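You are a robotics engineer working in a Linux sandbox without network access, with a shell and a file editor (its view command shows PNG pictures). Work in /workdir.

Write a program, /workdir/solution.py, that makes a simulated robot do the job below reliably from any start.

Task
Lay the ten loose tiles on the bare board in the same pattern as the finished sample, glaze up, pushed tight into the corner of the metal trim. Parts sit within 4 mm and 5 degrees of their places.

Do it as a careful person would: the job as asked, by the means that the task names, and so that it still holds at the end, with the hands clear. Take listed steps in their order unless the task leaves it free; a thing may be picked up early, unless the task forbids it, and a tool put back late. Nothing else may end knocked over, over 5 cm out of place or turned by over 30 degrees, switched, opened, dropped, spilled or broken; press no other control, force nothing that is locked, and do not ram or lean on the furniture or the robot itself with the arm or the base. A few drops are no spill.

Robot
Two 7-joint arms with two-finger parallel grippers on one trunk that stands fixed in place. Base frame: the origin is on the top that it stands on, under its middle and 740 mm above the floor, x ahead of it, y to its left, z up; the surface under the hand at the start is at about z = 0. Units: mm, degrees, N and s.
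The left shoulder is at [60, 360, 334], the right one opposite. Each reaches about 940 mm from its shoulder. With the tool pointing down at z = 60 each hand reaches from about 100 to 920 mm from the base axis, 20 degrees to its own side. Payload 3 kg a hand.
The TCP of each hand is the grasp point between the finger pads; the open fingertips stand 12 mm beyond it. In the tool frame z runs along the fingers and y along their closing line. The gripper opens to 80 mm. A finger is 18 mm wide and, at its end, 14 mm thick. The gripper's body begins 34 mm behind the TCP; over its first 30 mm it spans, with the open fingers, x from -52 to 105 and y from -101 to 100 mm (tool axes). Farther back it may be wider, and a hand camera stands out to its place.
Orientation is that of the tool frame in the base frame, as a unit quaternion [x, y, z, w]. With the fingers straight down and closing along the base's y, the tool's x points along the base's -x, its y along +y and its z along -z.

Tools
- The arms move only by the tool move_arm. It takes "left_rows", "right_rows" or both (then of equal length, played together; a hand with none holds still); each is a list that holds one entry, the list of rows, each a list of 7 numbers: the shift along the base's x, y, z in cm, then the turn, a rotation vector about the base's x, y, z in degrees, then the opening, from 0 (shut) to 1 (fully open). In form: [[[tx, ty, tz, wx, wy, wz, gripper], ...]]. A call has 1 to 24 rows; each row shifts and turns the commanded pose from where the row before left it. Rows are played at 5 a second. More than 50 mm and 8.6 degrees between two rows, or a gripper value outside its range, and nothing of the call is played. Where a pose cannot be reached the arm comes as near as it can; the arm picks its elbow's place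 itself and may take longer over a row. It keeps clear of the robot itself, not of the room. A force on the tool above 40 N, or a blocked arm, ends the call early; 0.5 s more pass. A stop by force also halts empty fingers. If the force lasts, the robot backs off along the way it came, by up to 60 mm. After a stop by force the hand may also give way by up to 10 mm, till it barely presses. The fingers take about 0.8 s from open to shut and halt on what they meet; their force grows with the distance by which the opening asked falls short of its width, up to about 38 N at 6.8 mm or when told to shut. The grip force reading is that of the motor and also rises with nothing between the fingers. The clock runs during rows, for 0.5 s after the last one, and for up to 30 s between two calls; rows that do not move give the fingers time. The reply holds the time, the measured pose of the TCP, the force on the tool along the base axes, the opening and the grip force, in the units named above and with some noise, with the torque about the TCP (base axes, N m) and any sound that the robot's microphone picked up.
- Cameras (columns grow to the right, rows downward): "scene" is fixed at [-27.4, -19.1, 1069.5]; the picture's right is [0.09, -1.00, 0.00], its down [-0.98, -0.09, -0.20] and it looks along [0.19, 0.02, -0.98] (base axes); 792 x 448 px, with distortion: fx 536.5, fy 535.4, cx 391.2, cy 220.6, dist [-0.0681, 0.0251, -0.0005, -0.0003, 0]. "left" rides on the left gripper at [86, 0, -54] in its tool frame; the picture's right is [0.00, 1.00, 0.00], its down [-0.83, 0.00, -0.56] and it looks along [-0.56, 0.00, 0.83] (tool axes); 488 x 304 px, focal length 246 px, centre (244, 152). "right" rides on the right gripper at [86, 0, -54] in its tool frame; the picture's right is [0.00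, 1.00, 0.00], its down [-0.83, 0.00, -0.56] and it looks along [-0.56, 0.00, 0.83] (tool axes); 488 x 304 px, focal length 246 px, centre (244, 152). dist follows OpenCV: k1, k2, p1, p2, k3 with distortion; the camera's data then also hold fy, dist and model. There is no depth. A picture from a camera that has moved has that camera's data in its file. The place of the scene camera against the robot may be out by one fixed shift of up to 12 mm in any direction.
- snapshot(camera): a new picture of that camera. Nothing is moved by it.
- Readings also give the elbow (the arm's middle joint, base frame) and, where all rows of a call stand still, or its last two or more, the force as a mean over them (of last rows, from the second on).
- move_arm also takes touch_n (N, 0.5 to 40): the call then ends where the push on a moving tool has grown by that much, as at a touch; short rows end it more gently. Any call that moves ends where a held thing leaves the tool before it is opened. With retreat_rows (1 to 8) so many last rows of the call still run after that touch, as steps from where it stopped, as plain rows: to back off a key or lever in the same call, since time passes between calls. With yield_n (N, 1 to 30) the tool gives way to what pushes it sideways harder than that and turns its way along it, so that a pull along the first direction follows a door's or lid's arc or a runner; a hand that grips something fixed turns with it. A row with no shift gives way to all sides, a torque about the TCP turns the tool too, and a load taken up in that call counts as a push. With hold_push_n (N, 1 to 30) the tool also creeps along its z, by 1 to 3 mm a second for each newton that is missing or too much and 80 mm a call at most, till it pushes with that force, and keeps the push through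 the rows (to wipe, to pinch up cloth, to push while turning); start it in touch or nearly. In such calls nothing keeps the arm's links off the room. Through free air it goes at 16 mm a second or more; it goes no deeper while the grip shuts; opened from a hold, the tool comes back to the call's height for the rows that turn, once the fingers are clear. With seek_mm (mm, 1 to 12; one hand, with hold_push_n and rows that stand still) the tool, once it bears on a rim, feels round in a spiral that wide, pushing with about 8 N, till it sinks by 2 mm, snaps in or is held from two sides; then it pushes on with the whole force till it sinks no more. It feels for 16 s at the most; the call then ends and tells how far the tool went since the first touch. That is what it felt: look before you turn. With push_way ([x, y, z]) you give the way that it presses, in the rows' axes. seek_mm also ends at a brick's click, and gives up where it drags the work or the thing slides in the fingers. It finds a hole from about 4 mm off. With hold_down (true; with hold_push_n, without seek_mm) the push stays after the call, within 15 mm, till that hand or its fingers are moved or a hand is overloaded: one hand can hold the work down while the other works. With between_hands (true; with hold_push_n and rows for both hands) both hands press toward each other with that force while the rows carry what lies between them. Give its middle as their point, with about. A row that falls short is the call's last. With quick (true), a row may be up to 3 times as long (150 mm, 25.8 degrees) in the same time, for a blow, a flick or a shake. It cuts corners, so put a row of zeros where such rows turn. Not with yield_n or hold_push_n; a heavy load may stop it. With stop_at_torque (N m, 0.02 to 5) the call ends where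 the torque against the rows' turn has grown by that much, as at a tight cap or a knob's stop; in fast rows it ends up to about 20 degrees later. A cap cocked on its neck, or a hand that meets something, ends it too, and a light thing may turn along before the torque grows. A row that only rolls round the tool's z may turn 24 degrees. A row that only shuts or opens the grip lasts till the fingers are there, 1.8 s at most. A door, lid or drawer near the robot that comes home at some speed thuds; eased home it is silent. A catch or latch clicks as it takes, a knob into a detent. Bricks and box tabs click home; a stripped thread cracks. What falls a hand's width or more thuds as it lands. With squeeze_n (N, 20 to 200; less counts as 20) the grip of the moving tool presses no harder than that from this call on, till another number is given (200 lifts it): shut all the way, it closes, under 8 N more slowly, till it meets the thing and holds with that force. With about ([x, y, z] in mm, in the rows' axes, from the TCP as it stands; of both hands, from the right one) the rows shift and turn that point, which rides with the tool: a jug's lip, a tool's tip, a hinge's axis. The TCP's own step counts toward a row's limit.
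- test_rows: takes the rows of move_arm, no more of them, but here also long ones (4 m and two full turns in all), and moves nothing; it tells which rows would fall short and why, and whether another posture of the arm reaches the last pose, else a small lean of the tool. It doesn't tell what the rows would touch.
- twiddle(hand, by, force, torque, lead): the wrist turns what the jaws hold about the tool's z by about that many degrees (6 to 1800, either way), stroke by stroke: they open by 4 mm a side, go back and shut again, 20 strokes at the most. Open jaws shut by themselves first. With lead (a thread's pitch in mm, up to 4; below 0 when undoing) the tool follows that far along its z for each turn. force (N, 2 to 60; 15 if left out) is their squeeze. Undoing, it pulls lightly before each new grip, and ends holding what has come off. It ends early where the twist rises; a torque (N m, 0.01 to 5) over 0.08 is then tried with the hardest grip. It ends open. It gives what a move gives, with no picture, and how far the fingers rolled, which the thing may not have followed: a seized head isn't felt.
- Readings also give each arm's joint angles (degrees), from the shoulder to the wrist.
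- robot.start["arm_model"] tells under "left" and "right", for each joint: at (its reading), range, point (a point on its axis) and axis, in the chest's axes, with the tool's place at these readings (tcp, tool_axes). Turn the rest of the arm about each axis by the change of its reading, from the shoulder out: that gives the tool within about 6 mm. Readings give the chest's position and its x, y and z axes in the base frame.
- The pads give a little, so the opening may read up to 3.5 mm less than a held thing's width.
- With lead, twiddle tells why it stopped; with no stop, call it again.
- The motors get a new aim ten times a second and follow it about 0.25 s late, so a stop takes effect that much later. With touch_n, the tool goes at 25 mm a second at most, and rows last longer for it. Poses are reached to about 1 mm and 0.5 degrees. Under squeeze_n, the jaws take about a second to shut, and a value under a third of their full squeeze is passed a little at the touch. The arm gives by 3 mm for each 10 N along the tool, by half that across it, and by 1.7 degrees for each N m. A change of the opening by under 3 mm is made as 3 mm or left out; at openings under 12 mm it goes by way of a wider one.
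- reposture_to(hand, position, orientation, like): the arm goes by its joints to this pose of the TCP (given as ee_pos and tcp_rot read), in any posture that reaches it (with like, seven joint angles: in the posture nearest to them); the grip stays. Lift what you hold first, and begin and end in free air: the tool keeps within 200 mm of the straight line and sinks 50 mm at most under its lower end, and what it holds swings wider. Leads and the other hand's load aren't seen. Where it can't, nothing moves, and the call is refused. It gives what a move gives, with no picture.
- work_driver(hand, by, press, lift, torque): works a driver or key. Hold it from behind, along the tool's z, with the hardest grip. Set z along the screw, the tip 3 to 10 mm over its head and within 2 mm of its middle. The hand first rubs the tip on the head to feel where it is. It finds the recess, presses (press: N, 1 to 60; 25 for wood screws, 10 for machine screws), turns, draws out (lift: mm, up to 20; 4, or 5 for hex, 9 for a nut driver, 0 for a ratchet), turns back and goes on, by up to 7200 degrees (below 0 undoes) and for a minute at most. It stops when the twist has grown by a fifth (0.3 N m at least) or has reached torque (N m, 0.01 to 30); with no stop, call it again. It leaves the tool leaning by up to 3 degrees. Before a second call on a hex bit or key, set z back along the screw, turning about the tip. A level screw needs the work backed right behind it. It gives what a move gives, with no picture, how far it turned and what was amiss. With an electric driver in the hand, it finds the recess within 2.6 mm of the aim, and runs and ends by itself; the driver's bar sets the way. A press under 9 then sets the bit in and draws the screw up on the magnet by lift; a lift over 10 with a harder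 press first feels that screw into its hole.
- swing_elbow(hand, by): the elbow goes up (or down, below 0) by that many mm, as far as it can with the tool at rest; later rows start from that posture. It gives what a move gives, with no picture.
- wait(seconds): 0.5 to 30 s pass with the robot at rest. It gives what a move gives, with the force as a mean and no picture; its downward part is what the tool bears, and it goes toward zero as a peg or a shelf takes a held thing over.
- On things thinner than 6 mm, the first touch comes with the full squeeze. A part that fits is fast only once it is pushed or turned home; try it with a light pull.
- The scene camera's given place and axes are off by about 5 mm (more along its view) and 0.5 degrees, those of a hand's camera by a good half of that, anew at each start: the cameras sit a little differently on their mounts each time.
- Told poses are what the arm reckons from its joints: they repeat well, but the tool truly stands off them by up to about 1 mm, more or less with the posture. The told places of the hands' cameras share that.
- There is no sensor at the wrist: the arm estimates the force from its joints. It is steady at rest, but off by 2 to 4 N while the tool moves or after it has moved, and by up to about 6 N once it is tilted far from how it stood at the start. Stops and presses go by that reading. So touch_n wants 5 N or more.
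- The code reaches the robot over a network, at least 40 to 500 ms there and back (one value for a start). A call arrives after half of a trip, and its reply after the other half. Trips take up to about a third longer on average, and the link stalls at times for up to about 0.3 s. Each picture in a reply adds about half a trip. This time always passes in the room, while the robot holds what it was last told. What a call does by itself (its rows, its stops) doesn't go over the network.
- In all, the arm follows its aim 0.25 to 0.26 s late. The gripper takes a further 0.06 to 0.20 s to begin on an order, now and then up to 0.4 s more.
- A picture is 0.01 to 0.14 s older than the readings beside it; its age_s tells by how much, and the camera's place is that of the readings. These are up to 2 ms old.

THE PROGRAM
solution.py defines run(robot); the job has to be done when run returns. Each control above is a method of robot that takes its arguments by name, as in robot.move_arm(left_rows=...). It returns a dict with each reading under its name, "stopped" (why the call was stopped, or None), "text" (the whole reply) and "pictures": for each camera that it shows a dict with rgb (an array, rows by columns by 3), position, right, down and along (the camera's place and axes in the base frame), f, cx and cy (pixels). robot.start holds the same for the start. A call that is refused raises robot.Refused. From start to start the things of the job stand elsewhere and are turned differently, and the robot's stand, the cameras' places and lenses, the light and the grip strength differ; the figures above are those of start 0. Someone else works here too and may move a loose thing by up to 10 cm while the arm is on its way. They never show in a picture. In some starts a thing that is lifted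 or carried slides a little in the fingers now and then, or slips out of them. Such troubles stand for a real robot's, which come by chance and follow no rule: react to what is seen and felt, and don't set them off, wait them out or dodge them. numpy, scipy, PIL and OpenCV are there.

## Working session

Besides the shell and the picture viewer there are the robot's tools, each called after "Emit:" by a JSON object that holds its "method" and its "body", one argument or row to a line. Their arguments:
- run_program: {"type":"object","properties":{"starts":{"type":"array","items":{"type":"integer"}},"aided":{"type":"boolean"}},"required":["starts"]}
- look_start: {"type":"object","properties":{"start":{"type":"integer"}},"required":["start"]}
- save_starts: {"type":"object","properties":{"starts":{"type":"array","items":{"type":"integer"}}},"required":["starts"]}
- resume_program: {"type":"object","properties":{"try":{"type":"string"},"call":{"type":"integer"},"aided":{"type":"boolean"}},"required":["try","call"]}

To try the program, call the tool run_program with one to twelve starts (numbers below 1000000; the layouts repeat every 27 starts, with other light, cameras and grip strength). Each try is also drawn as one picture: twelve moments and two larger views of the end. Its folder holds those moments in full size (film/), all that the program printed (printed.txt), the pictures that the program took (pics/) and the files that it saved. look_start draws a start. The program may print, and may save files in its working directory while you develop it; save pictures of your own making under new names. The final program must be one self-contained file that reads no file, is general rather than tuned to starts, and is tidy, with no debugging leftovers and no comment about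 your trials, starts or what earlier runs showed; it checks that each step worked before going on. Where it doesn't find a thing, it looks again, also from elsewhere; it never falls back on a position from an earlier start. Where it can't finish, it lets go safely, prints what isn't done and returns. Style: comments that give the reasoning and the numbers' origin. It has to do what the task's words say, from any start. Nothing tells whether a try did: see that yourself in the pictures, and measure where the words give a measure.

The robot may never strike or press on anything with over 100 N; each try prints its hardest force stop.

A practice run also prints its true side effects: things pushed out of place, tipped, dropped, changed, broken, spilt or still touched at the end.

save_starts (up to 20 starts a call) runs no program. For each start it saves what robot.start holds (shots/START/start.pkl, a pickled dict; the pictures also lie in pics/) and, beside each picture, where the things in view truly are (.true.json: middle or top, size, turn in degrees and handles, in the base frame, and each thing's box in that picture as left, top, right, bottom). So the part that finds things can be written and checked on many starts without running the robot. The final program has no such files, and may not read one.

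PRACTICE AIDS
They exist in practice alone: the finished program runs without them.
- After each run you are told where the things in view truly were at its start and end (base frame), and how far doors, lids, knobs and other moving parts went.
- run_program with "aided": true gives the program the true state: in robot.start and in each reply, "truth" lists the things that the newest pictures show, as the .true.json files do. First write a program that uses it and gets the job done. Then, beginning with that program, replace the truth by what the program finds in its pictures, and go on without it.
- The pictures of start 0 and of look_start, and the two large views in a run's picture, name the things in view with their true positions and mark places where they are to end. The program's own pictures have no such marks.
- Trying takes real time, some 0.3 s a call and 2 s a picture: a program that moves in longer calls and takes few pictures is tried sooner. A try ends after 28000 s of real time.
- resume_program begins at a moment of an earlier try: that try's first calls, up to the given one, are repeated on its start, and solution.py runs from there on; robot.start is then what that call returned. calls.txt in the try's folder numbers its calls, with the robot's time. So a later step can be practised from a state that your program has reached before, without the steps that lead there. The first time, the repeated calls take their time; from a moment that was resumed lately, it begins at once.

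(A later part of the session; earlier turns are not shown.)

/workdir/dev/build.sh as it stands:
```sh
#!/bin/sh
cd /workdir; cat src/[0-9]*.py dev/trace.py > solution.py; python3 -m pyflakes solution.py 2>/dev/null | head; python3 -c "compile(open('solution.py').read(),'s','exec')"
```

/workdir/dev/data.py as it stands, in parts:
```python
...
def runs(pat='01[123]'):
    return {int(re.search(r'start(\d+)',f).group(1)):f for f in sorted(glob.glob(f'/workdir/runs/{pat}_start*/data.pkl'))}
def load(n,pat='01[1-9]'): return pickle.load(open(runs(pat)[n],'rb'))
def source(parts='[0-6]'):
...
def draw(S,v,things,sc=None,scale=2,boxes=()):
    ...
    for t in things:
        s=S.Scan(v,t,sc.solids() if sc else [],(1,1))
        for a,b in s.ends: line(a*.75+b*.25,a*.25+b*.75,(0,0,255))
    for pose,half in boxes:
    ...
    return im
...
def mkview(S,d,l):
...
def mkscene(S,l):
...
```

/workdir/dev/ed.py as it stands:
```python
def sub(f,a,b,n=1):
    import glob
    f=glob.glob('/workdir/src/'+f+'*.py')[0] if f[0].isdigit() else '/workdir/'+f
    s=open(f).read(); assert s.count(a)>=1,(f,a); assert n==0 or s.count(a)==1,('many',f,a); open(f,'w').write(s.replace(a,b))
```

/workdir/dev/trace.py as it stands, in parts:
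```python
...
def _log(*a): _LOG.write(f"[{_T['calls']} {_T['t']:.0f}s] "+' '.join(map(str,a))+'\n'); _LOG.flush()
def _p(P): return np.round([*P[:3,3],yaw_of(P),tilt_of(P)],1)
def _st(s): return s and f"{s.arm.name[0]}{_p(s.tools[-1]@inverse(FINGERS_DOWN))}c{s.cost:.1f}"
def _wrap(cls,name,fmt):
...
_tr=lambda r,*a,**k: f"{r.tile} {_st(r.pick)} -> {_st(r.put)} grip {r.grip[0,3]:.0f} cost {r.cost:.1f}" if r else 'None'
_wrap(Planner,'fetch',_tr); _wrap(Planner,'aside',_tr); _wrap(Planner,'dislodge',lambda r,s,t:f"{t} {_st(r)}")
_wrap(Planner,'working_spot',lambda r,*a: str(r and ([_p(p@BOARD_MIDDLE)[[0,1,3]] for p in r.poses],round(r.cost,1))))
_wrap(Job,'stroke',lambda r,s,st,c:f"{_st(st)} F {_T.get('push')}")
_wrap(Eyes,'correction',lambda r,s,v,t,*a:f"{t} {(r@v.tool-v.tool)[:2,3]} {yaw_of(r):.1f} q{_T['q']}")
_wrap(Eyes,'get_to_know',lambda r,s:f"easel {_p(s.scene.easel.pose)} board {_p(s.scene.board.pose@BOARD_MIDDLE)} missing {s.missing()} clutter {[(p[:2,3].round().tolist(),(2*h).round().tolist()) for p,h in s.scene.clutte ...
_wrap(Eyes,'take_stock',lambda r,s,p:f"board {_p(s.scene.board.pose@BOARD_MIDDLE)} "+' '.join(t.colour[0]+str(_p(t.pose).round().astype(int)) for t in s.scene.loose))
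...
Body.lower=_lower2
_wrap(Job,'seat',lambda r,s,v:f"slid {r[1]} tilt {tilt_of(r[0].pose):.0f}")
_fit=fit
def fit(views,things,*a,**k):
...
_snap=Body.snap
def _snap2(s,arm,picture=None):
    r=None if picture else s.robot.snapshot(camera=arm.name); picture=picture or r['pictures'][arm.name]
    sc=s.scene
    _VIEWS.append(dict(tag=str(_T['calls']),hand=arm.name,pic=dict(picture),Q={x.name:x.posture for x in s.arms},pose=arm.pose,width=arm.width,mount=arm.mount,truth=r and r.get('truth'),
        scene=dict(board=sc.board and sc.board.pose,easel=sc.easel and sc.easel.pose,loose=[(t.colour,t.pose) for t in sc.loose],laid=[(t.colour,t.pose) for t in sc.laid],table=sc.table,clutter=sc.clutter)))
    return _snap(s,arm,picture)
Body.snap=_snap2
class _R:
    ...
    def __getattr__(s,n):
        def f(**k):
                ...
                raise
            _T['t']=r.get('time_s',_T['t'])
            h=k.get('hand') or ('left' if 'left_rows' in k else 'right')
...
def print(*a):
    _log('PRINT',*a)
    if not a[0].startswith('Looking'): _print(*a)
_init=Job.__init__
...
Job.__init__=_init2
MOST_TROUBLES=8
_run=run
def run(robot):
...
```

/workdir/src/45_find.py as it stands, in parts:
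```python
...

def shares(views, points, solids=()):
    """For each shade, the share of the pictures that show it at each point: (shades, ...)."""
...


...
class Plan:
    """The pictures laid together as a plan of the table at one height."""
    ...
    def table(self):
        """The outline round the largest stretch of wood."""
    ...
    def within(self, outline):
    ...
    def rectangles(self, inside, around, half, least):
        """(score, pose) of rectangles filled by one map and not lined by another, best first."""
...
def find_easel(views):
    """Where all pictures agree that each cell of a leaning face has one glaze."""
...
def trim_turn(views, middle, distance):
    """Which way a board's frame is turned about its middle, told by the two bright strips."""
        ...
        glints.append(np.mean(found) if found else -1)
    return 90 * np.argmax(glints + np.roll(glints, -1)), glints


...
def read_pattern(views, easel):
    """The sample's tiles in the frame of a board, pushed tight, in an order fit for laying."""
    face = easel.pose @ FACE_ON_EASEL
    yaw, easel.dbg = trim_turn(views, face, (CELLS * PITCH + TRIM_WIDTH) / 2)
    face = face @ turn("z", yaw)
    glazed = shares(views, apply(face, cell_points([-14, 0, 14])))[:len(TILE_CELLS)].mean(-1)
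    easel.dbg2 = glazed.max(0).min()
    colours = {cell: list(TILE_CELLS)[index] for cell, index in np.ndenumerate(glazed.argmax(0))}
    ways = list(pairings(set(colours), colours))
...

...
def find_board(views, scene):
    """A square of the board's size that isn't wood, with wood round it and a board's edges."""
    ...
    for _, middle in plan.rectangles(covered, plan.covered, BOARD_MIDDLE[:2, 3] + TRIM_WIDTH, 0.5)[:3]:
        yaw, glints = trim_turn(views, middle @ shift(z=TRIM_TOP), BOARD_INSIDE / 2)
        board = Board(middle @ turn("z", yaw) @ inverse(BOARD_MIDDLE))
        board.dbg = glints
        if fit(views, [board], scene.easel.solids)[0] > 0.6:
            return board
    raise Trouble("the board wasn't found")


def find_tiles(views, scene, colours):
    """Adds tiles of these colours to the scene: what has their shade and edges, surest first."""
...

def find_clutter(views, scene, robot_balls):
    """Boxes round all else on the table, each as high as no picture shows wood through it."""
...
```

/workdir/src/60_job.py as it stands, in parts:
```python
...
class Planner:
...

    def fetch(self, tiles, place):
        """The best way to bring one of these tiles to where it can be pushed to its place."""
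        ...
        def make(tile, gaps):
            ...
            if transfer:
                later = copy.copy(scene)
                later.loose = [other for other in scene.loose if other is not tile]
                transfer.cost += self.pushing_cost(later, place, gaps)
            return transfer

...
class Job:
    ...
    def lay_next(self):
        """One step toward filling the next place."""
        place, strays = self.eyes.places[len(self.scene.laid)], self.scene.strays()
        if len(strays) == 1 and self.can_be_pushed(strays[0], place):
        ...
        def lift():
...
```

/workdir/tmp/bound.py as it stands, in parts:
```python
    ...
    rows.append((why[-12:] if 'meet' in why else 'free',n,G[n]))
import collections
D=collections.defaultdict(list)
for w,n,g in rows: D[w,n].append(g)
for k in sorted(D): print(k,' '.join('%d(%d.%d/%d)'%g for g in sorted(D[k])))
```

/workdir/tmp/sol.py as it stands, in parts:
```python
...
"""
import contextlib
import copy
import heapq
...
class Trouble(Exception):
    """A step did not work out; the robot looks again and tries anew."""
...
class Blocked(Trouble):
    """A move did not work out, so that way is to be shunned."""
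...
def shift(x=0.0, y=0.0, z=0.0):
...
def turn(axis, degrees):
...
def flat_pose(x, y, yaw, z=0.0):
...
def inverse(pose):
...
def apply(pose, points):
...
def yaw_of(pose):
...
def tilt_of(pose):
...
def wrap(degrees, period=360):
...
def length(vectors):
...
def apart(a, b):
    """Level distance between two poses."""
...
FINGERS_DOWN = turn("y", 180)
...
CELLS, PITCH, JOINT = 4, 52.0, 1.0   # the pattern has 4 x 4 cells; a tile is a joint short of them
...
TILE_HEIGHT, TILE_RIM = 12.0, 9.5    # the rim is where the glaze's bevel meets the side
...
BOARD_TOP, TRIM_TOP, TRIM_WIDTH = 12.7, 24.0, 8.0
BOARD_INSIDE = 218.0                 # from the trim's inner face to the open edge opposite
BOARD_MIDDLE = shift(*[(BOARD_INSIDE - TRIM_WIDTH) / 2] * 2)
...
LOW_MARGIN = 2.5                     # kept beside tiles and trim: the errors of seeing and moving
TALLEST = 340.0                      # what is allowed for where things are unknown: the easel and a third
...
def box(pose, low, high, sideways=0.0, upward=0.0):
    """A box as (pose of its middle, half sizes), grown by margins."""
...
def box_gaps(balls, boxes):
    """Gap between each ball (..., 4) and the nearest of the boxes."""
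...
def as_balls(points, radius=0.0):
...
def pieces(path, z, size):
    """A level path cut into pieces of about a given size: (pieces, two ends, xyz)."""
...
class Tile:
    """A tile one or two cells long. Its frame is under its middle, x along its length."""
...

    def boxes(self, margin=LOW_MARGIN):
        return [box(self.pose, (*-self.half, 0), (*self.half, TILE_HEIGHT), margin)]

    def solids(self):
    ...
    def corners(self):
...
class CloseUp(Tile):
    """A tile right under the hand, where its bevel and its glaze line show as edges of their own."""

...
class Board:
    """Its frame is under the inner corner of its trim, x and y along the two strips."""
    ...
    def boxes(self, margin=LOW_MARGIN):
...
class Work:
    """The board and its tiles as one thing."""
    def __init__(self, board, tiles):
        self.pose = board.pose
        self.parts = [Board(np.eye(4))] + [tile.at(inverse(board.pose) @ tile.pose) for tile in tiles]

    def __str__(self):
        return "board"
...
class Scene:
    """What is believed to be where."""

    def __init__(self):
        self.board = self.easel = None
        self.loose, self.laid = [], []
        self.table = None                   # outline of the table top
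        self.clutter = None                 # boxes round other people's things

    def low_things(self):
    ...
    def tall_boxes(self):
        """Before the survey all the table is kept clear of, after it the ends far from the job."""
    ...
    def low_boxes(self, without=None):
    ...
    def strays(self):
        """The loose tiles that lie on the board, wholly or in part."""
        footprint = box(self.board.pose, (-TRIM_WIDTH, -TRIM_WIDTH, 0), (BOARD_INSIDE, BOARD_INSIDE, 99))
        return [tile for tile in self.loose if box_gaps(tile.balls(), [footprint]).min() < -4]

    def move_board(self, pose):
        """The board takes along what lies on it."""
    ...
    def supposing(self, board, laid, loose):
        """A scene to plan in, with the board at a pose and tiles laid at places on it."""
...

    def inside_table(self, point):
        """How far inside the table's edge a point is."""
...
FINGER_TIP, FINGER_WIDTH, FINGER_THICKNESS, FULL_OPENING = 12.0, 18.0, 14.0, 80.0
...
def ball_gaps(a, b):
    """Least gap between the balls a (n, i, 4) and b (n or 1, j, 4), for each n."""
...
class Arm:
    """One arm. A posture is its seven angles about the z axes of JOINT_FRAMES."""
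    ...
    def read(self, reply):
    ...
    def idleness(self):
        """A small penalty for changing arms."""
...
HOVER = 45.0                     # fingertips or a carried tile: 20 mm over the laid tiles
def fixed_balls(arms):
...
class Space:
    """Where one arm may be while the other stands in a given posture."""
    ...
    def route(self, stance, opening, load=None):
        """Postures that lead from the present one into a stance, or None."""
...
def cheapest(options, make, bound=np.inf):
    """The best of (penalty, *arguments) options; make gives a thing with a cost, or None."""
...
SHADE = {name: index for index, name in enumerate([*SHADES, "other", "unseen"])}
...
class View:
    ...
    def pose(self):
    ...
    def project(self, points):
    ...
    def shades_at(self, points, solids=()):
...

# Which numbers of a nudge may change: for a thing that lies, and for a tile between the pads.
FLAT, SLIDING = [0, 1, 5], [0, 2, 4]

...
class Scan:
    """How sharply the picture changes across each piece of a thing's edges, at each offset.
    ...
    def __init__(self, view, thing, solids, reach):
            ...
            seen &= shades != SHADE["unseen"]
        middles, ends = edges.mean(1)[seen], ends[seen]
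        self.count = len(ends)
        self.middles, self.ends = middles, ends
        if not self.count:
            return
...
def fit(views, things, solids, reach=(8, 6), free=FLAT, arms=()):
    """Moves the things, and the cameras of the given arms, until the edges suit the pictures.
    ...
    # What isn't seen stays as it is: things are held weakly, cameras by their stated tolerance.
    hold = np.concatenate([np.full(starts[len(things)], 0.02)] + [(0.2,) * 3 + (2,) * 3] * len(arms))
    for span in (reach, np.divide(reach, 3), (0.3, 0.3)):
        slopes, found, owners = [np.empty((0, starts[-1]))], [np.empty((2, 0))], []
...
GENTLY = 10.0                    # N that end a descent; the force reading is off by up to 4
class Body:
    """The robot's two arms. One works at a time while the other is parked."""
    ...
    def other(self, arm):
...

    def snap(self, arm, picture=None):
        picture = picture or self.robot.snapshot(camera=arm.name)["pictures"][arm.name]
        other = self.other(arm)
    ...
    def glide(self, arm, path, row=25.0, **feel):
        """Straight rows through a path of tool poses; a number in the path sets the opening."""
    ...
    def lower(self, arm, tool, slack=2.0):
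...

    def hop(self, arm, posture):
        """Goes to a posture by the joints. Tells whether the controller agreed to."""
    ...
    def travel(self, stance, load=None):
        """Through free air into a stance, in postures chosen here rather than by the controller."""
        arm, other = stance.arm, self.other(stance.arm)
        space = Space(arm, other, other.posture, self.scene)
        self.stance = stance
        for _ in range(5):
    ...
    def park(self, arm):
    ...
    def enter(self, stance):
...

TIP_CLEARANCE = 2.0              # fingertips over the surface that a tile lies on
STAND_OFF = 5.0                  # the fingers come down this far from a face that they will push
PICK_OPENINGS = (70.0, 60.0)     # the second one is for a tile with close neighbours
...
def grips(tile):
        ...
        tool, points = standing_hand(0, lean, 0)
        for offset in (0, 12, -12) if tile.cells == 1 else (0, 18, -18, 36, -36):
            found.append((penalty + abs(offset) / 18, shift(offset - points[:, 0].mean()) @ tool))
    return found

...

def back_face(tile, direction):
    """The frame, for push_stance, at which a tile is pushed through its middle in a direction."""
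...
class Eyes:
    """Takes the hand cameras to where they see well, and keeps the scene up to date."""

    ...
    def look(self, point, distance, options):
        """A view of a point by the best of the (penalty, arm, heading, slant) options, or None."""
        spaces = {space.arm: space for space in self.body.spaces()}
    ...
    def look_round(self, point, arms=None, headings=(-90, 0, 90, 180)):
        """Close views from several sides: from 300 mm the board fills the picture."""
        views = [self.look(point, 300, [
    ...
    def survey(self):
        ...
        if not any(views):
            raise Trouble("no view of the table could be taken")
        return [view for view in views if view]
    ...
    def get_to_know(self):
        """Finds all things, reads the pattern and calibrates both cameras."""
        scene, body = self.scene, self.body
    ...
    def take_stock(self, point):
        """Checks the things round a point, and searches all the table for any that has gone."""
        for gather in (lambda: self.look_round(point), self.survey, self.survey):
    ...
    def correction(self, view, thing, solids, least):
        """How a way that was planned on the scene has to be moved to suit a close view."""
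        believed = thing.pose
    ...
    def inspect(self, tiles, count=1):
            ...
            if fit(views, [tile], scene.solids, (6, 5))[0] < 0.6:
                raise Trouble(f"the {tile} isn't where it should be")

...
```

View /workdir/tmp/o.png

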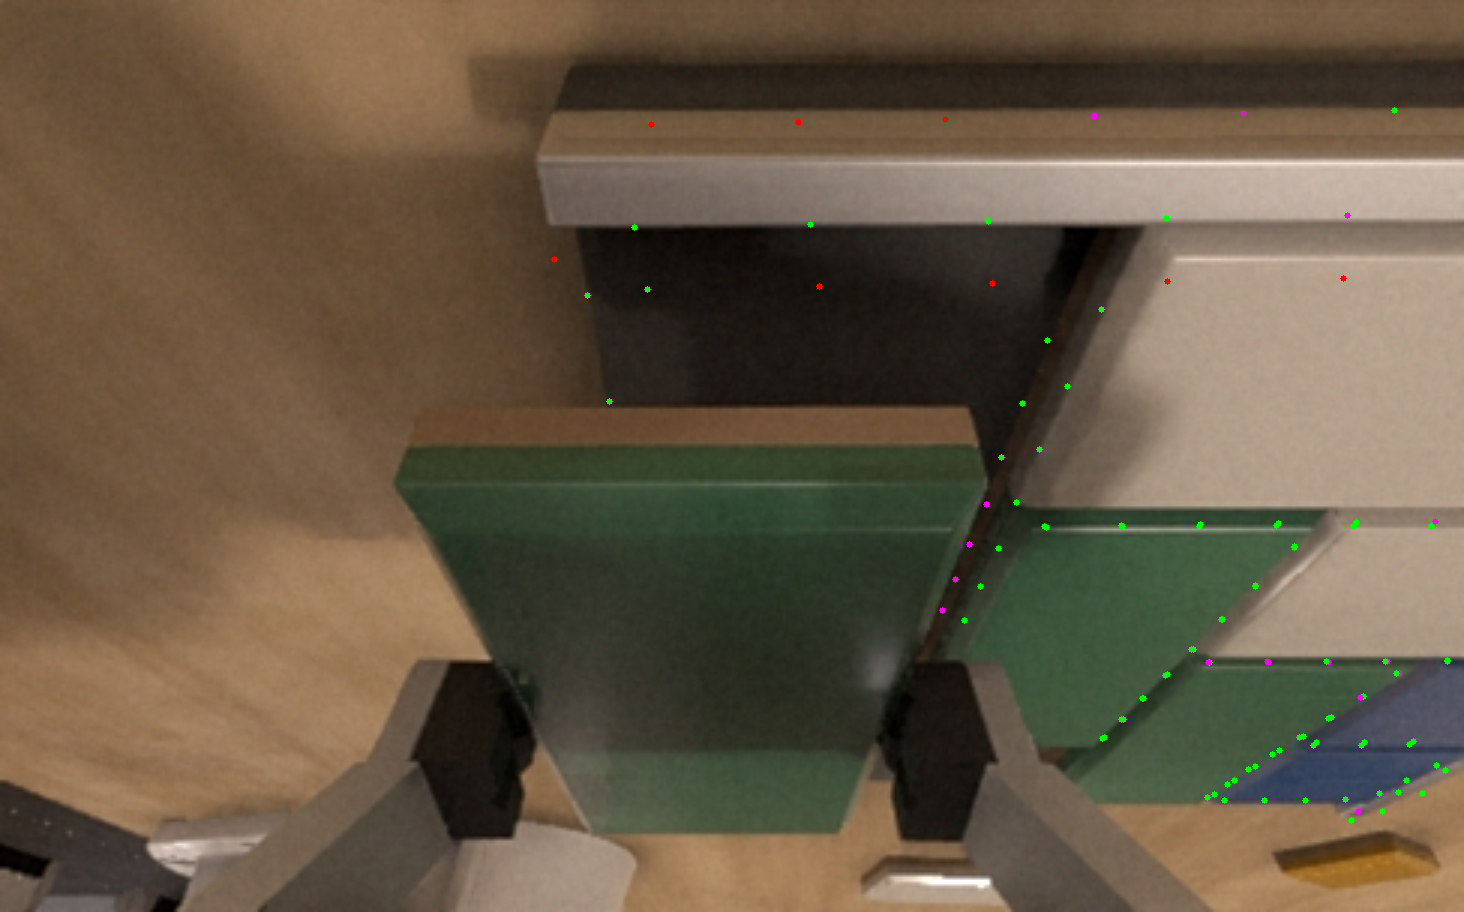

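```bash
cd /workdir && cat > tmp/g4.py <<'E'
import sys; sys.path.insert(0,'dev')
from data import *
import numpy as np,re
S=source()
np.set_printoptions(precision=2,suppress=True,linewidth=200)
cases=[]
for n,pat in [(135,'017'),(138,'017'),(147,'017'),(137,'015'),(147,'015')]:
    d=load(n,pat); log=open(runs(pat)[n].replace('data.pkl','log.txt')).read()
    tags=set(re.findall(r'\[(\d+) \d+s\] correction board',log))|({'506'} if (n,pat)==(147,'017') else set())
    for l in d['log']:
        if l['tag'] in tags:
            v=mkview(S,d,l); sc=mkscene(S,l); solids=sc.solids([sc.board]+sc.laid)
            if 45<v.width<55:
                P=S.flat_pose(*v.tool[:2,3],S.yaw_of(v.tool@S.turn('z',90))+90,v.tool[2,3]-14); solids+=S.Tile('green',P).boxes()
            tr=[t for t in l['truth'] or [] if 'board' in t['name']]
            T=S.flat_pose(*tr[0]['centre'][:2],tr[0]['yaw'])@S.turn('z',-90)@S.inverse(S.BOARD_MIDDLE) if tr else None
            cases.append((n,l['tag'],v,l['mount'],sc,solids,T))
print(len(cases))
class B2(S.Board):
    def edges(s):
        a,b=-S.TRIM_WIDTH,S.BOARD_INSIDE
        return np.vstack([super().edges(),S.pieces([(a,b),(a,a),(b,a)],S.BOARD_TOP,20),S.pieces([(0.1,b),(0.1,0.1),(b,0.1)],S.BOARD_TOP+.1,20)])
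class Top(S.CloseUp):
    def edges(s): return np.vstack([S.pieces(np.sign(s.outline)*s.top,S.TILE_HEIGHT,14),S.pieces(s.outline,0,14)])
class No(S.CloseUp):
    def edges(s): return np.empty((0,2,3))
def mk(kind,sc):
    w=S.Work(sc.board,sc.laid)
    if 'c' in kind: w.parts[1:]=[S.CloseUp(t) for t in w.parts[1:]]
    if 't' in kind: w.parts[1:]=[Top(t) for t in w.parts[1:]]
    if 'n' in kind: w.parts[1:]=[No(t) for t in w.parts[1:]]
    if 'b' in kind: w.parts[0]=B2(np.eye(4))
    return w
for kind in ('','c','cb','tb','nb'):
    E=[]
    for n,tag,v,m,sc,solids,T in cases:
        v.arm.mount=m; w=mk(kind,sc); q=S.fit([v],[w],lambda:solids,(6,2))[0]
        ch=w.pose@S.inverse(T if T is not None else sc.board.pose); E.append([*(ch@v.tool-v.tool)[:2,3],S.yaw_of(ch),q])
    E=np.array(E); r=S.length(E[:,:2]); print(kind,np.percentile(r,[50,90,97,100]),np.percentile(abs(E[:,2]),[50,90,100]),np.percentile(E[:,3],[0,3,10,50]),[cases[i][:2] for i in np.argsort(-r)[:4]])
E=np.array([(sc.board.pose@S.inverse(T)@v.tool-v.tool)[:2,3] for n,tag,v,m,sc,solids,T in cases if T is not None]); print('believed',np.percentile(S.length(E),[50,90,97,100]))
E
python3 tmp/g4.py
```

```text
122
 [0.85 1.65 2.42 6.74] [0.28 0.69 1.42] [0.58 0.68 0.76 0.95] [(147, '506'), (147, '321'), (137, '407'), (135, '437')]
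c [0.86 1.62 1.94 2.29] [0.27 0.68 1.01] [0.64 0.7  0.79 0.93] [(137, '407'), (147, '339'), (137, '139'), (135, '541')]
cb [0.88 1.66 1.95 2.29] [0.3  0.69 0.95] [0.65 0.69 0.77 0.89] [(137, '407'), (147, '339'), (137, '139'), (147, '79')]
tb [0.98 1.93 2.15 3.97] [0.31 0.66 0.98] [0.65 0.74 0.78 0.9 ] [(135, '519'), (137, '407'), (137, '446'), (137, '372')]
nb [0.91 1.95 2.5  7.06] [0.27 0.62 0.91] [0.   0.78 0.85 0.95] [(135, '643'), (137, '484'), (135, '507'), (147, '373')]
believed [0.74 1.47 1.65 2.37]
```

```bash
cd /workdir && sed -e "s/correction board/inspect board/" -e "s/|({'506'}.*//" -e "s/if 45<v.width<55/if 0/" -e "s/(6,2)/(12,4)/" -e "s/for kind in ('','c','cb','tb','nb')/for kind in ('','c','n','nb')/" tmp/g4.py > tmp/g5.py; python3 tmp/g5.py; cat tmp/m1.py
```

```text
64
 [0.66 1.11 1.46 1.51] [0.31 0.53 0.72] [0.76 0.83 0.85 0.92] [(147, '136'), (147, '111'), (147, '451'), (147, '93')]
c [0.71 1.13 1.31 1.5 ] [0.27 0.55 0.67] [0.8  0.83 0.85 0.9 ] [(147, '111'), (147, '136'), (147, '93'), (135, '315')]
n [0.64 1.06 1.33 1.51] [0.24 0.5  0.55] [0.89 0.94 0.99 1.  ] [(147, '136'), (147, '111'), (147, '93'), (137, '201')]
nb [0.7  1.06 1.28 1.51] [0.23 0.51 0.57] [0.84 0.91 0.95 0.98] [(147, '136'), (147, '111'), (147, '93'), (137, '201')]
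believed [0.67 1.05 1.19 1.24]
import sys; sys.path.insert(0,'dev')
from data import *
import numpy as np, pickle, collections
np.set_printoptions(precision=2,suppress=True,linewidth=200)
S=source()
PL=[('yellow',25.5,25.5,0),('white',102.5,25.5,0),('white',51.5,76.5,0),('blue',25.5,127.5,0),('blue',25.5,178.5,0),('green',76.5,153.5,90),('green',128.5,102.5,90),('green',179.5,51.5,90),('yellow',179.5,128.5,0),('white',153.5,179.5,0)]
places=[S.Tile(c,S.flat_pose(x,y,a,S.BOARD_TOP)) for c,x,y,a in PL]
E=collections.defaultdict(list)
for pat in ('015','017'):
  for n in runs(pat):
    d=load(n,pat); log=open(runs(pat)[n].replace('data.pkl','log.txt')).read()
    for l in d['log']:
        if not re.search(r'\[%s \d+s\] inspect'%l['tag'],log): continue
        v=mkview(S,d,l); sc=mkscene(S,l); k=len(sc.laid)+len(sc.strays())
        if k==0: continue
        sc=sc.supposing(sc.board.pose,places[:k],[t for t in sc.loose if t not in sc.strays()])
        for wname,tl in (('all',sc.laid[:-1]),('board',[])):
            w=S.Work(sc.board,tl); sol=sc.solids([sc.board]+tl); S.fit([v],[w],lambda:sol,(12,4))
            s2=sc.supposing(w.pose,places[:k],sc.loose)
            for cn,C in (('T',lambda t:t.at(t.pose)),('C',S.CloseUp)):
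                for en,so in (('any',s2.solids([s2.laid[-1]])),('exp',s2.board.boxes(3)[1:]+s2.board.solids()+[b for t in s2.laid[:-1] for b in t.boxes(3)])):
                  for off in (0,2.5):
                    t=C(s2.laid[-1]); t.pose=t.pose@S.shift(off,-off); S.fit([v],[t],lambda:so,(6,5)); P=S.inverse(w.pose)@t.pose
                    E[wname,cn,en].append([*(P-places[k-1].pose)[:2,3],S.wrap(S.yaw_of(P),90)])
for k,e in E.items():
    e=np.array(e); print(k,len(e),e.mean(0),e.std(0),np.percentile(np.abs(e),95,axis=0),np.abs(e).max(0))
```

```bash
cd /workdir && cp -r src /workdir/tmp/src_bak1 && cat > tmp/e1.py <<'E'
import sys; sys.path.insert(0,'dev')
from ed import sub
sub('10','''        self.parts = [Board(np.eye(4))] + [tile.at(inverse(board.pose) @ tile.pose) for tile in tiles]
''','''        self.parts = [Board(np.eye(4))]
        self.parts += [CloseUp(tile.at(inverse(board.pose) @ tile.pose)) for tile in tiles]
''')
sub('10','''    """A tile right under the hand, where its bevel and its glaze line show as edges of their own."""''',
'''    """A tile from close by, where its bevel and its glaze line show as edges of their own."""''')
sub('10','''BOARD_INSIDE = 218.0 ''','''LEVELS = (0, BOARD_TOP, BOARD_TOP + TILE_HEIGHT)    # where a tile that has fallen can lie flat
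BOARD_INSIDE = 218.0 ''')
sub('10','''    def boxes(self, margin=LOW_MARGIN):
        return [box(self.pose, (*-self.half, 0), (*self.half, TILE_HEIGHT), margin)]
''','''    def flat(self, level):
        return self.at(flat_pose(*self.pose[:2, 3], yaw_of(self.pose), level))

    def is_askew(self):
        return tilt_of(self.pose) > 3

    def boxes(self, margin=LOW_MARGIN):
        return [box(self.pose, (*-self.half, 0), (*self.half, TILE_HEIGHT), margin)]
''')
sub('10','''        footprint = box(self.board.pose, (-TRIM_WIDTH, -TRIM_WIDTH, 0), (BOARD_INSIDE, BOARD_INSIDE, 99))
        return [tile for tile in self.loose if box_gaps(tile.balls(), [footprint]).min() < -4]
''','''        return [tile for tile in self.loose if tile.pose[2, 3] > 2
                and box_gaps(tile.flat(0).balls(), self.board.solids()).min() < 2]

    def perched(self):
        """The loose tiles that don't simply lie on the table or the board."""
        def rests(tile):
            on_board = box_gaps(as_balls(tile.pose[:3, 3]), self.board.solids()[:1]) < 1
            return not tile.is_askew() and (on_board or tile.pose[2, 3] < 2)

        return [tile for tile in self.loose if not rests(tile)]
''')
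sub('40','''# Which numbers of a nudge may change: for a thing that lies, and for a tile between the pads.
FLAT, SLIDING = [0, 1, 5], [0, 2, 4]''','''FLAT, FREE = [0, 1, 5], [0, 1, 2, 3, 4, 5]      # which numbers of a nudge may change''')
sub('40','''        middles, ends = edges.mean(1)[seen], ends[seen]
        self.count = len(ends)
        self.middles, self.ends = middles, ends
''','''        middles, ends = edges.mean(1)[seen], ends[seen]
        self.count = len(ends)
''')
sub('dev/data.py','''        s=S.Scan(v,t,sc.solids() if sc else [],(1,1))
        for a,b in s.ends:''','''        e=S.apply(t.pose,t.edges()); e=e[v.shades_at(e.mean(1),(sc.solids() if sc else [])+t.solids())!=S.SHADE['unseen']]
        for a,b in v.project(e):''')
sub('40','''    hold = np.concatenate([np.full(starts[len(things)], 0.02)] + [(0.2,) * 3 + (2,) * 3] * len(arms))
''','''    # The pads alone are too close to tell a camera's turn from its shift.
    camera_hold = np.repeat((0.2, 2 if things else 100), 3)
    hold = np.concatenate([np.full(starts[len(things)], 0.02)] + [camera_hold] * len(arms))
''')
sub('45','''    return 90 * np.argmax(glints + np.roll(glints, -1)), glints''','''    return 90 * np.argmax(glints + np.roll(glints, -1))''')
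sub('45','''    yaw, easel.dbg = trim_turn(views, face, (CELLS * PITCH + TRIM_WIDTH) / 2)
    face = face @ turn("z", yaw)
''','''    face = face @ turn("z", trim_turn(views, face, (CELLS * PITCH + TRIM_WIDTH) / 2))
''')
sub('45','''    easel.dbg2 = glazed.max(0).min()
''','')
sub('45','''        yaw, glints = trim_turn(''','''        yaw = trim_turn(''')
sub('45','''        board.dbg = glints
''','')
s=open('src/45_find.py').read()
a=s.index('def find_tiles'); b=s.index('def find_clutter')
s=s[:a]+'''def fit_tile(views, tile, scene):
    """Fits a loose tile, letting it lean where something could hold it up. Tells how well."""
    solids = scene.solids([tile])
    askew = tile.at(tile.pose)
    found = fit(views, [tile], lambda: solids)[0]
    if box_gaps(tile.flat(0).balls(), solids + (scene.clutter or [])).min() > 4:
        return found * (tile.pose[2, 3] < 2)
    leaning = [fit(views, [askew], lambda: solids, free=FREE)[0] - 0.1 for _ in range(2)][-1]
    if leaning < found:
        return found
    tile.pose = askew.pose
    return leaning * askew.is_askew()       # if not askew, it was tried at the wrong level


def find_tiles(views, scene, colours, levels=(0,)):
    """Adds tiles of these colours to the scene: what has their shade and edges, surest first."""
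    rated = []
    for level in levels:
        plan = Plan(views, level + TILE_RIM, scene.solids())
        for colour in set(colours):
            glazed = plan.shares[colour] * plan.within(scene.table)
            around = glazed if level else (glazed + plan.covered) / 2
            for score, pose in plan.rectangles(glazed, around, Tile(colour, None).half, 0.25)[:6]:
                tile = Tile(colour, shift(z=level) @ pose)
                found = fit_tile(views, tile, scene)
                if found > SEEN:
                    rated.append((found + score / 4, tile))
    colours = list(colours)
    for _, tile in sorted(rated, key=lambda pair: -pair[0]):
        if tile.colour in colours and box_gaps(tile.balls(), scene.solids()).min() > -4:
            colours.remove(tile.colour)
            scene.loose.append(tile)


'''+s[b:]
s=s.replace('''def shares(views''','''SEEN = 0.7                       # share of a tile's edges: it shows about 0.9, a look-alike 0.4


def shares(views''',1)
open('src/45_find.py','w').write(s)

sub('55','''TIP_CLEARANCE = 2.0              # fingertips over the surface that a tile lies on
''','''TIP_CLEARANCE = 2.0              # pushing fingertips over the surface that a tile lies on
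GRIP_CLEARANCE = 0.9             # gripping ones go deeper, or an oblong tile pivots between them
''')
sub('55','''        for offset in (0, 12, -12) if tile.cells == 1 else (0, 18, -18, 36, -36):
            found.append((penalty + abs(offset) / 18, shift(offset - points[:, 0].mean()) @ tool))
''','''        tool = shift(-points[:, 0].mean(), 0, GRIP_CLEARANCE - TIP_CLEARANCE) @ tool
        for offset in (0, 12, -12) if tile.cells == 1 else (0, 20, -20, 36, -36):
            found.append((penalty + abs(offset) / 18 + 2 * (abs(offset) > 24), shift(offset) @ tool))
''')
sub('55','''def back_face(''','''def drag_stance(spaces, tile, move):
    """Down onto a tile's glaze with shut fingers, and along by a level move."""
    def make(space, offset, yaw, lean):
        tool, points = standing_hand(yaw_of(tile.pose) + yaw, lean, 0)
        lowest = points[points[:, 2] < TIP_CLEARANCE + 0.1].mean(0) * (1, 1, 0)
        start = shift(*apply(tile.pose, (offset, 0, TILE_HEIGHT)) - lowest) @ tool
        end = shift(*move) @ start
        return space.stance([above(start), start, end, above(end)], 0)

    outermost = tile.half[0] - 14
    return cheapest([(penalty + abs(offset) / 18 + space.arm.idleness(), space, offset, yaw, lean)
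                     for space in spaces for offset in (0, outermost, -outermost)
                     for yaw in range(0, 360, 45) for penalty, lean in LEANS], make)


def back_face(''')
E
python3 tmp/e1.py
cat > src/58_look.py <<'E'


# ---------------------------------------------------------------------------------------------
# Looking
# ---------------------------------------------------------------------------------------------

class Eyes:
    """Takes the hand cameras to where they see well, and keeps the scene up to date."""

    def __init__(self, body):
        self.body, self.scene = body, body.scene
        self.surveys = 0

    # ----- taking pictures

    def look(self, point, distance, options):
        """A view of a point by the best of the (penalty, arm, heading, slant) options, or None."""
        spaces = {space.arm: space for space in self.body.spaces()}

        def make(arm, heading, slant):
            # The fingers hide the picture's foot, so the point is put 8 degrees above its middle.
            camera = (shift(*point) @ turn("z", heading) @ turn("y", 180 - slant)
                      @ shift(z=-distance) @ turn("y", -8) @ turn("z", 90))
            return spaces[arm].stance([camera @ inverse(arm.mount)], arm.width)

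        stance = cheapest(options, make, 8)
        if stance is None:
            return None
        try:
            self.body.enter(stance)
        except Trouble as trouble:
            self.body.blame(trouble)
            return None
        return self.body.snap(stance.arm)

    def look_round(self, point, slant=10, arms=None, headings=(-90, 0, 90, 180)):
        """Close views from several sides: from 300 mm the board fills the picture."""
        views = [self.look(point, 300, [
            (arm.idleness() + abs(aside) / 40 + abs(by) / 25, arm, heading + aside, slant + by)
            for arm in arms or self.body.arms for aside in (0, -30, 30) for by in (0, -15, 15, -30)])
            for heading in headings]
        return [view for view in views if view]

    def survey(self):
        """Two rows of views from 600 mm over each half of the table, each time from elsewhere."""
        aside, heading = [(0, 0), (110, 40), (-60, -40)][self.surveys % 3]
        self.surveys += 1
        stations = [(270, y) for y in (750, 520, 290, 60)] + [(500, y) for y in (0, 230, 460, 690)]
        views = [self.look((x, arm.side * (y + aside), 0), 600,
                           [(abs(by) / 30, arm, heading + by, 0) for by in (0, -30, 30, -90, 90)])
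                 for arm in sorted(self.body.arms, key=Arm.idleness) for x, y in stations]
        if not any(views):
            raise Trouble("no view of the table could be taken")
        return [view for view in views if view]

    # ----- finding out what is where

    def get_to_know(self):
        """Finds all things, reads the pattern and calibrates both cameras."""
        scene, arms = self.scene, self.body.arms
        scene.board, scene.loose, scene.clutter = None, [], None
        views = self.survey()
        # The pads tell where a camera sits; the board, seen from all sides, tells how it is turned.
        fit(views, [], list, (12, 2), arms=arms)
        scene.easel = find_easel(views)
        scene.places = read_pattern(views, scene.easel)
        scene.table = Plan(views, 0, scene.solids()).table()
        scene.board = find_board(views, scene)
        fit(views, [scene.board], scene.solids, (4, 2), arms=arms)
        find_tiles(views, scene, scene.missing())
        if scene.missing() and self.surveys < 3:
            raise Trouble(f"a {scene.missing()[0]} tile wasn't found")
        scene.clutter = find_clutter(views, scene, fixed_balls(arms))
        for arm in sorted(arms, key=Arm.idleness):
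            own = [view for view in views if view.arm is arm]
            own += self.look_round(scene.board.middle(), arms=[arm])
            fit(own, scene.low_things(), scene.solids, (8, 4), arms=[arm])
        scene.easel = find_easel(views)
        find_tiles(views, scene, scene.missing())
        scene.clutter = find_clutter(views, scene, fixed_balls(arms))

    def take_stock(self, point):
        """Checks the things round a point, and searches all the table for any that has gone."""
        scene = self.scene
        views = self.look_round(point, 25)          # slanted views tell heights
        for attempt in range(3):
            views += self.survey() if attempt else []
            board_found = self.check_board(views)
            if board_found:
                self.check_tiles(views)
                if not scene.missing():
                    return
        if not board_found:
            raise Trouble("the board wasn't found")

    @staticmethod
    def in_sight(views, thing, solids):
        points = apply(thing.pose, thing.edges().mean(1))
        seen = [(view.shades_at(points, solids) != SHADE["unseen"]).mean() for view in views]
        return np.greater(seen, 0.7).sum() > 1

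    def check_board(self, views):
        scene = self.scene
        work, solids = Work(scene.board, scene.laid), scene.solids([scene.board] + scene.laid)
        if self.in_sight(views, work, solids):
            if fit(views, [work], lambda: solids)[0] < 0.65:
                try:
                    middle = find_board(views, scene).pose @ BOARD_MIDDLE
                except Trouble:
                    return False
                turned = yaw_of(middle) - yaw_of(work.pose)
                work.pose = middle @ turn("z", wrap(turned, 90) - turned) @ inverse(BOARD_MIDDLE)
                fit(views, [work], lambda: solids)
            scene.move_board(work.pose)
        return True

    def check_tiles(self, views):
        scene = self.scene
        doubted = [tile for tile in scene.loose if self.in_sight(views, tile, scene.solids([tile]))
                   and fit_tile(views, tile, scene) < SEEN]
        scene.loose = [tile for tile in scene.loose if tile not in doubted]
        if scene.missing() and views:
            find_tiles(views, scene, scene.missing(), LEVELS)
        for tile in doubted:                        # it may lie under one that was just found
            if (tile.colour in scene.missing() and fit_tile(views, tile, scene) > SEEN
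                    and box_gaps(tile.balls(), scene.solids()).min() > -4):
                scene.loose.append(tile)
        if not scene.missing() and not self.check_glazes(views):
            self.check_tiles(views)

    def check_glazes(self, views):
        """Whether all laid tiles show their glaze. From one that doesn't, they count as loose."""
        scene = self.scene
        for index, tile in enumerate(scene.laid):
            solids = scene.solids([tile])
            points = apply(tile.pose, np.c_[tile.outline / 2, np.full(5, TILE_HEIGHT)])
            seen = shares(views, points, solids).sum(1) if len(views) > 1 else np.zeros(len(SHADE))
            if seen[SHADE[tile.colour]] < 0.2 * seen.sum():     # the lamps' glare hides much of it
                scene.loose += scene.laid[index:]
                del scene.laid[index:]
                return False
        return True

    # ----- measuring

    @staticmethod
    def correction(view, thing, solids, least=0.6):
        """How a way that was planned on the scene has to be moved to suit a close view."""
        believed = thing.pose
        found = fit([view], [thing], lambda: solids, (6, 2))[0]
        change = thing.pose @ inverse(believed)
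        if found < least or apart(change @ view.tool, view.tool) > 7:
            raise Trouble(f"the {thing} isn't where it should be")
        return change

    def tile_correction(self, view, tile):
        return self.correction(view, CloseUp(tile), self.scene.solids([tile]))

    def board_correction(self, view, held=None):
        scene = self.scene
        solids = scene.solids([scene.board] + scene.laid) + (held.boxes() if held else [])
        return self.correction(view, Work(scene.board, scene.laid), solids, 0.55)

    def inspect(self, tiles, count=1):
        """Measures the board and these tiles on it in the same views, which it returns."""
        scene = self.scene
        heading = yaw_of(self.body.stance.arm.pose @ inverse(FINGERS_DOWN))
        views = []
        for by in (0, 90, -90, 180):
            if len(views) < count:
                views += self.look_round(scene.board.middle(), headings=[heading + by])
        known = [tile for tile in scene.laid if tile not in tiles]
        work, solids = Work(scene.board, known), scene.solids([scene.board] + known)
        if not views or fit(views, [work], lambda: solids, (12, 4))[0] < 0.65:
            raise Trouble("the board isn't where it should be")
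        scene.move_board(work.pose)
        for tile in tiles:
            # The edges down in a joint can't be told from the neighbour's, so they are left out.
            solids = scene.solids([tile]) + scene.board.boxes(3)[1:]
            solids += [other.boxes(3)[0] for other in scene.laid if other is not tile]
            close = CloseUp(tile)
            if fit(views, [close], lambda: solids, (6, 5))[0] < 0.6:
                raise Trouble(f"the {tile} isn't where it should be")
            tile.pose = close.pose
        return views
E
git -C /workdir status >/dev/null 2>&1 || (cd /workdir && git init -q . 2>/dev/null; echo nogit)
rm src/60_job.py
cat > src/60_choose.py <<'E'


# ---------------------------------------------------------------------------------------------
# Choosing what to do
# ---------------------------------------------------------------------------------------------

# A push goes this far past a tile's place. The arm gives by about as much before the loose board
# begins to slide, so the tile ends tight and the board stays.
OVERSHOOT = 1.8
TOLERANCE = 4.0                  # from the task
EASY = 3.5                       # the cost up to which a stance needs at most a slight lean
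STRIDE = 90.0                    # the board is slid this far at most between two looks


class Transfer:
    """How one arm takes a tile from one stance to another."""

    def __init__(self, tile, grip, pick, put):
        self.tile, self.grip, self.pick, self.put = tile, grip, pick, put
        self.load = tile.at(inverse(grip))  # the tile in the tool's frame
        self.cost = pick.cost + put.cost


class Choice:
    """Anything else that has a cost."""

    def __init__(self, value, cost):
        self.value, self.cost = value, cost


class Planner:
    """Chooses arms, grips and spots. It moves nothing."""

    def __init__(self, body):
        self.body, self.scene = body, body.scene
        self.fixed = fixed_balls(body.arms)[None]

    # ----- tiles

    def picks(self, tile):
        """(penalty, space, grip, stance) for each way to pick a tile up."""
        found = [(penalty + space.arm.idleness(), space, grip, pick_stance(space, tile, grip))
                 for space in self.body.spaces(tile) for penalty, grip in grips(tile)
                 if not tile.is_askew()]
        return [each for each in found if each[-1]]

    @staticmethod
    def transfer(tile, picks, goal):
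        def make(space, grip, pick):
            put = put_stance(space, goal, grip)
            return put and Transfer(tile, grip, pick, put)

        return cheapest(picks, make)

    def push(self, scene, tile, place, axis, overshoot=OVERSHOOT, bound=np.inf):
        """The stance that pushes a tile along one of the board's axes as far as its place.

        The closed joints add up along a row, so no push aims farther from where the tile sits in
        the sample than the tolerance less a millimetre.
        """
        closed = -place.pose[axis, 3] % (PITCH / 2)
        direction = -scene.board.pose[:3, axis]
        face = back_face(tile, direction)
        home = back_face(place.at(scene.board.pose @ place.pose), direction)
        distance = (home - face)[:3, 3] @ direction + min(overshoot, TOLERANCE - 1 - closed)
        return push_stance(self.body.spaces(tile, scene), face, distance, bound=bound)

    def pushing_cost(self, scene, place, gaps, bound=np.inf):
        cost, gaps = 0, gaps.copy()
        for axis in np.argsort(-gaps):
            tile = place.at(scene.board.pose @ shift(*gaps) @ place.pose)
            stance = self.push(scene, tile, place, axis, bound=bound)
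            if stance is None:
                return np.inf
            cost, gaps[axis] = max(cost, stance.cost), 0
        return cost

    def fetch(self, tiles, place):
        """The best way to bring one of these tiles to where it can be pushed to its place."""
        scene = self.scene
        picks = {tile: self.picks(tile) for tile in tiles}

        def make(tile, gaps):
            goal = place.at(scene.board.pose @ shift(*gaps) @ place.pose)
            transfer = self.transfer(tile, picks[tile], goal)
            if transfer:
                later = copy.copy(scene)
                later.loose = [other for other in scene.loose if other is not tile]
                transfer.cost += self.pushing_cost(later, place, gaps)
            return transfer

        return cheapest([(penalty, tile, gaps) for tile in tiles if picks[tile]
                         for penalty, gaps in landings(place)], make)

    def is_free(self, tile, room, without, reserved=()):
        """Whether a tile could lie there, with so much room to all else."""
        scene, balls = self.scene, tile.balls()
        boxes = scene.low_boxes(without) + scene.tall_boxes() + list(reserved)
        return (scene.inside_table(tile.pose[:3, 3]) > 70 and box_gaps(balls, boxes).min() > room
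                and ball_gaps(balls[None], self.fixed)[0] > room)

    def aside(self, tile, reserved=()):
        """A way to take a tile to a free spot, best one that both arms can pick from with ease."""
        picks, spaces = self.picks(tile), self.body.spaces(tile)
        best_grip = grips(tile)[0][1]
        unavoidable = min([penalty + pick.cost for penalty, _, _, pick in picks], default=0)

        def make(goal):
            if not self.is_free(goal, FINGER_ROOM + 5, tile, reserved):
                return None
            again = [pick_stance(space, goal, best_grip) for space in spaces]
            costs = [min(stance.cost, EASY) if stance else EASY for stance in again]
            transfer = self.transfer(tile, picks, goal) if min(costs) < 1.5 else None
            if transfer:
                transfer.cost += sum(costs) - unavoidable
            return transfer

        spots = [flat_pose(x, y, yaw) for x in range(220, 640, 60) for y in range(-720, 721, 60)
                 for yaw in (0, 90)]
        return cheapest([(apart(spot, tile.pose) / 150, tile.at(spot)) for spot in spots
                         if picks and apart(spot, tile.pose) > 60], make)

    def drag(self, tile):
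        """How to slide a tile from where no grip fits to where one does: (stance, tile after)."""
        scene, spaces = self.scene, self.body.spaces(tile)
        tall, low = scene.tall_boxes(), scene.solids([tile])
        under = [box_gaps(tile.flat(0).balls(), [each]).min() < 0 < tile.pose[2, 3] - 2
                 and each[0][2, 3] < tile.corners()[:, 2].max() - 4 for each in low]
        beside = tall + [each for each, holds in zip(low, under) if not holds]

        def room(each):
            balls = each.balls()
            return min(box_gaps(balls, beside).min(), ball_gaps(balls[None], self.fixed)[0])

        def make(move):
            way = [tile.at(shift(*move * part) @ tile.pose) for part in np.linspace(1, 0, 8)]
            ends = [way[0].flat(level) for level in LEVELS[:2] if level < tile.pose[2, 3] + 1]
            ends = [end for end in ends if self.is_free(end, 0, tile) and scene.bears(end)]
            if not ends or min(map(room, way)) < min(room(tile), 0) - 1:
                return None
            pick = cheapest([(penalty, space, ends[0], grip) for space in spaces
                             for penalty, grip in grips(tile)], pick_stance, EASY)
            stance = pick and drag_stance(spaces, tile, move)
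            return stance and Choice((stance, ends[0]), stance.cost + pick.cost)

        directions = [turn("z", yaw_of(tile.pose) + yaw)[:3, 0] for yaw in range(0, 360, 45)]
        # A tile that leans slides best downhill, where its top faces.
        return cheapest([(distance / 40 + 2 - 8 * direction @ tile.pose[:3, 2], distance * direction)
                         for direction in directions for distance in (25, 45, 70, 100, 140)], make)

    # ----- the board

    def board_push(self, scene, move, bound=np.inf):
        """A stance that slides the board along one of its axes with two spread fingers.

        They push on the middle of its outer edge or, while it is bare, on the trim from within.
        """
        way = scene.board.pose @ BOARD_MIDDLE @ turn("z", np.degrees(np.arctan2(move[1], move[0])))
        inner, trim_ahead = BOARD_MIDDLE[0, 3], move.sum() < 0
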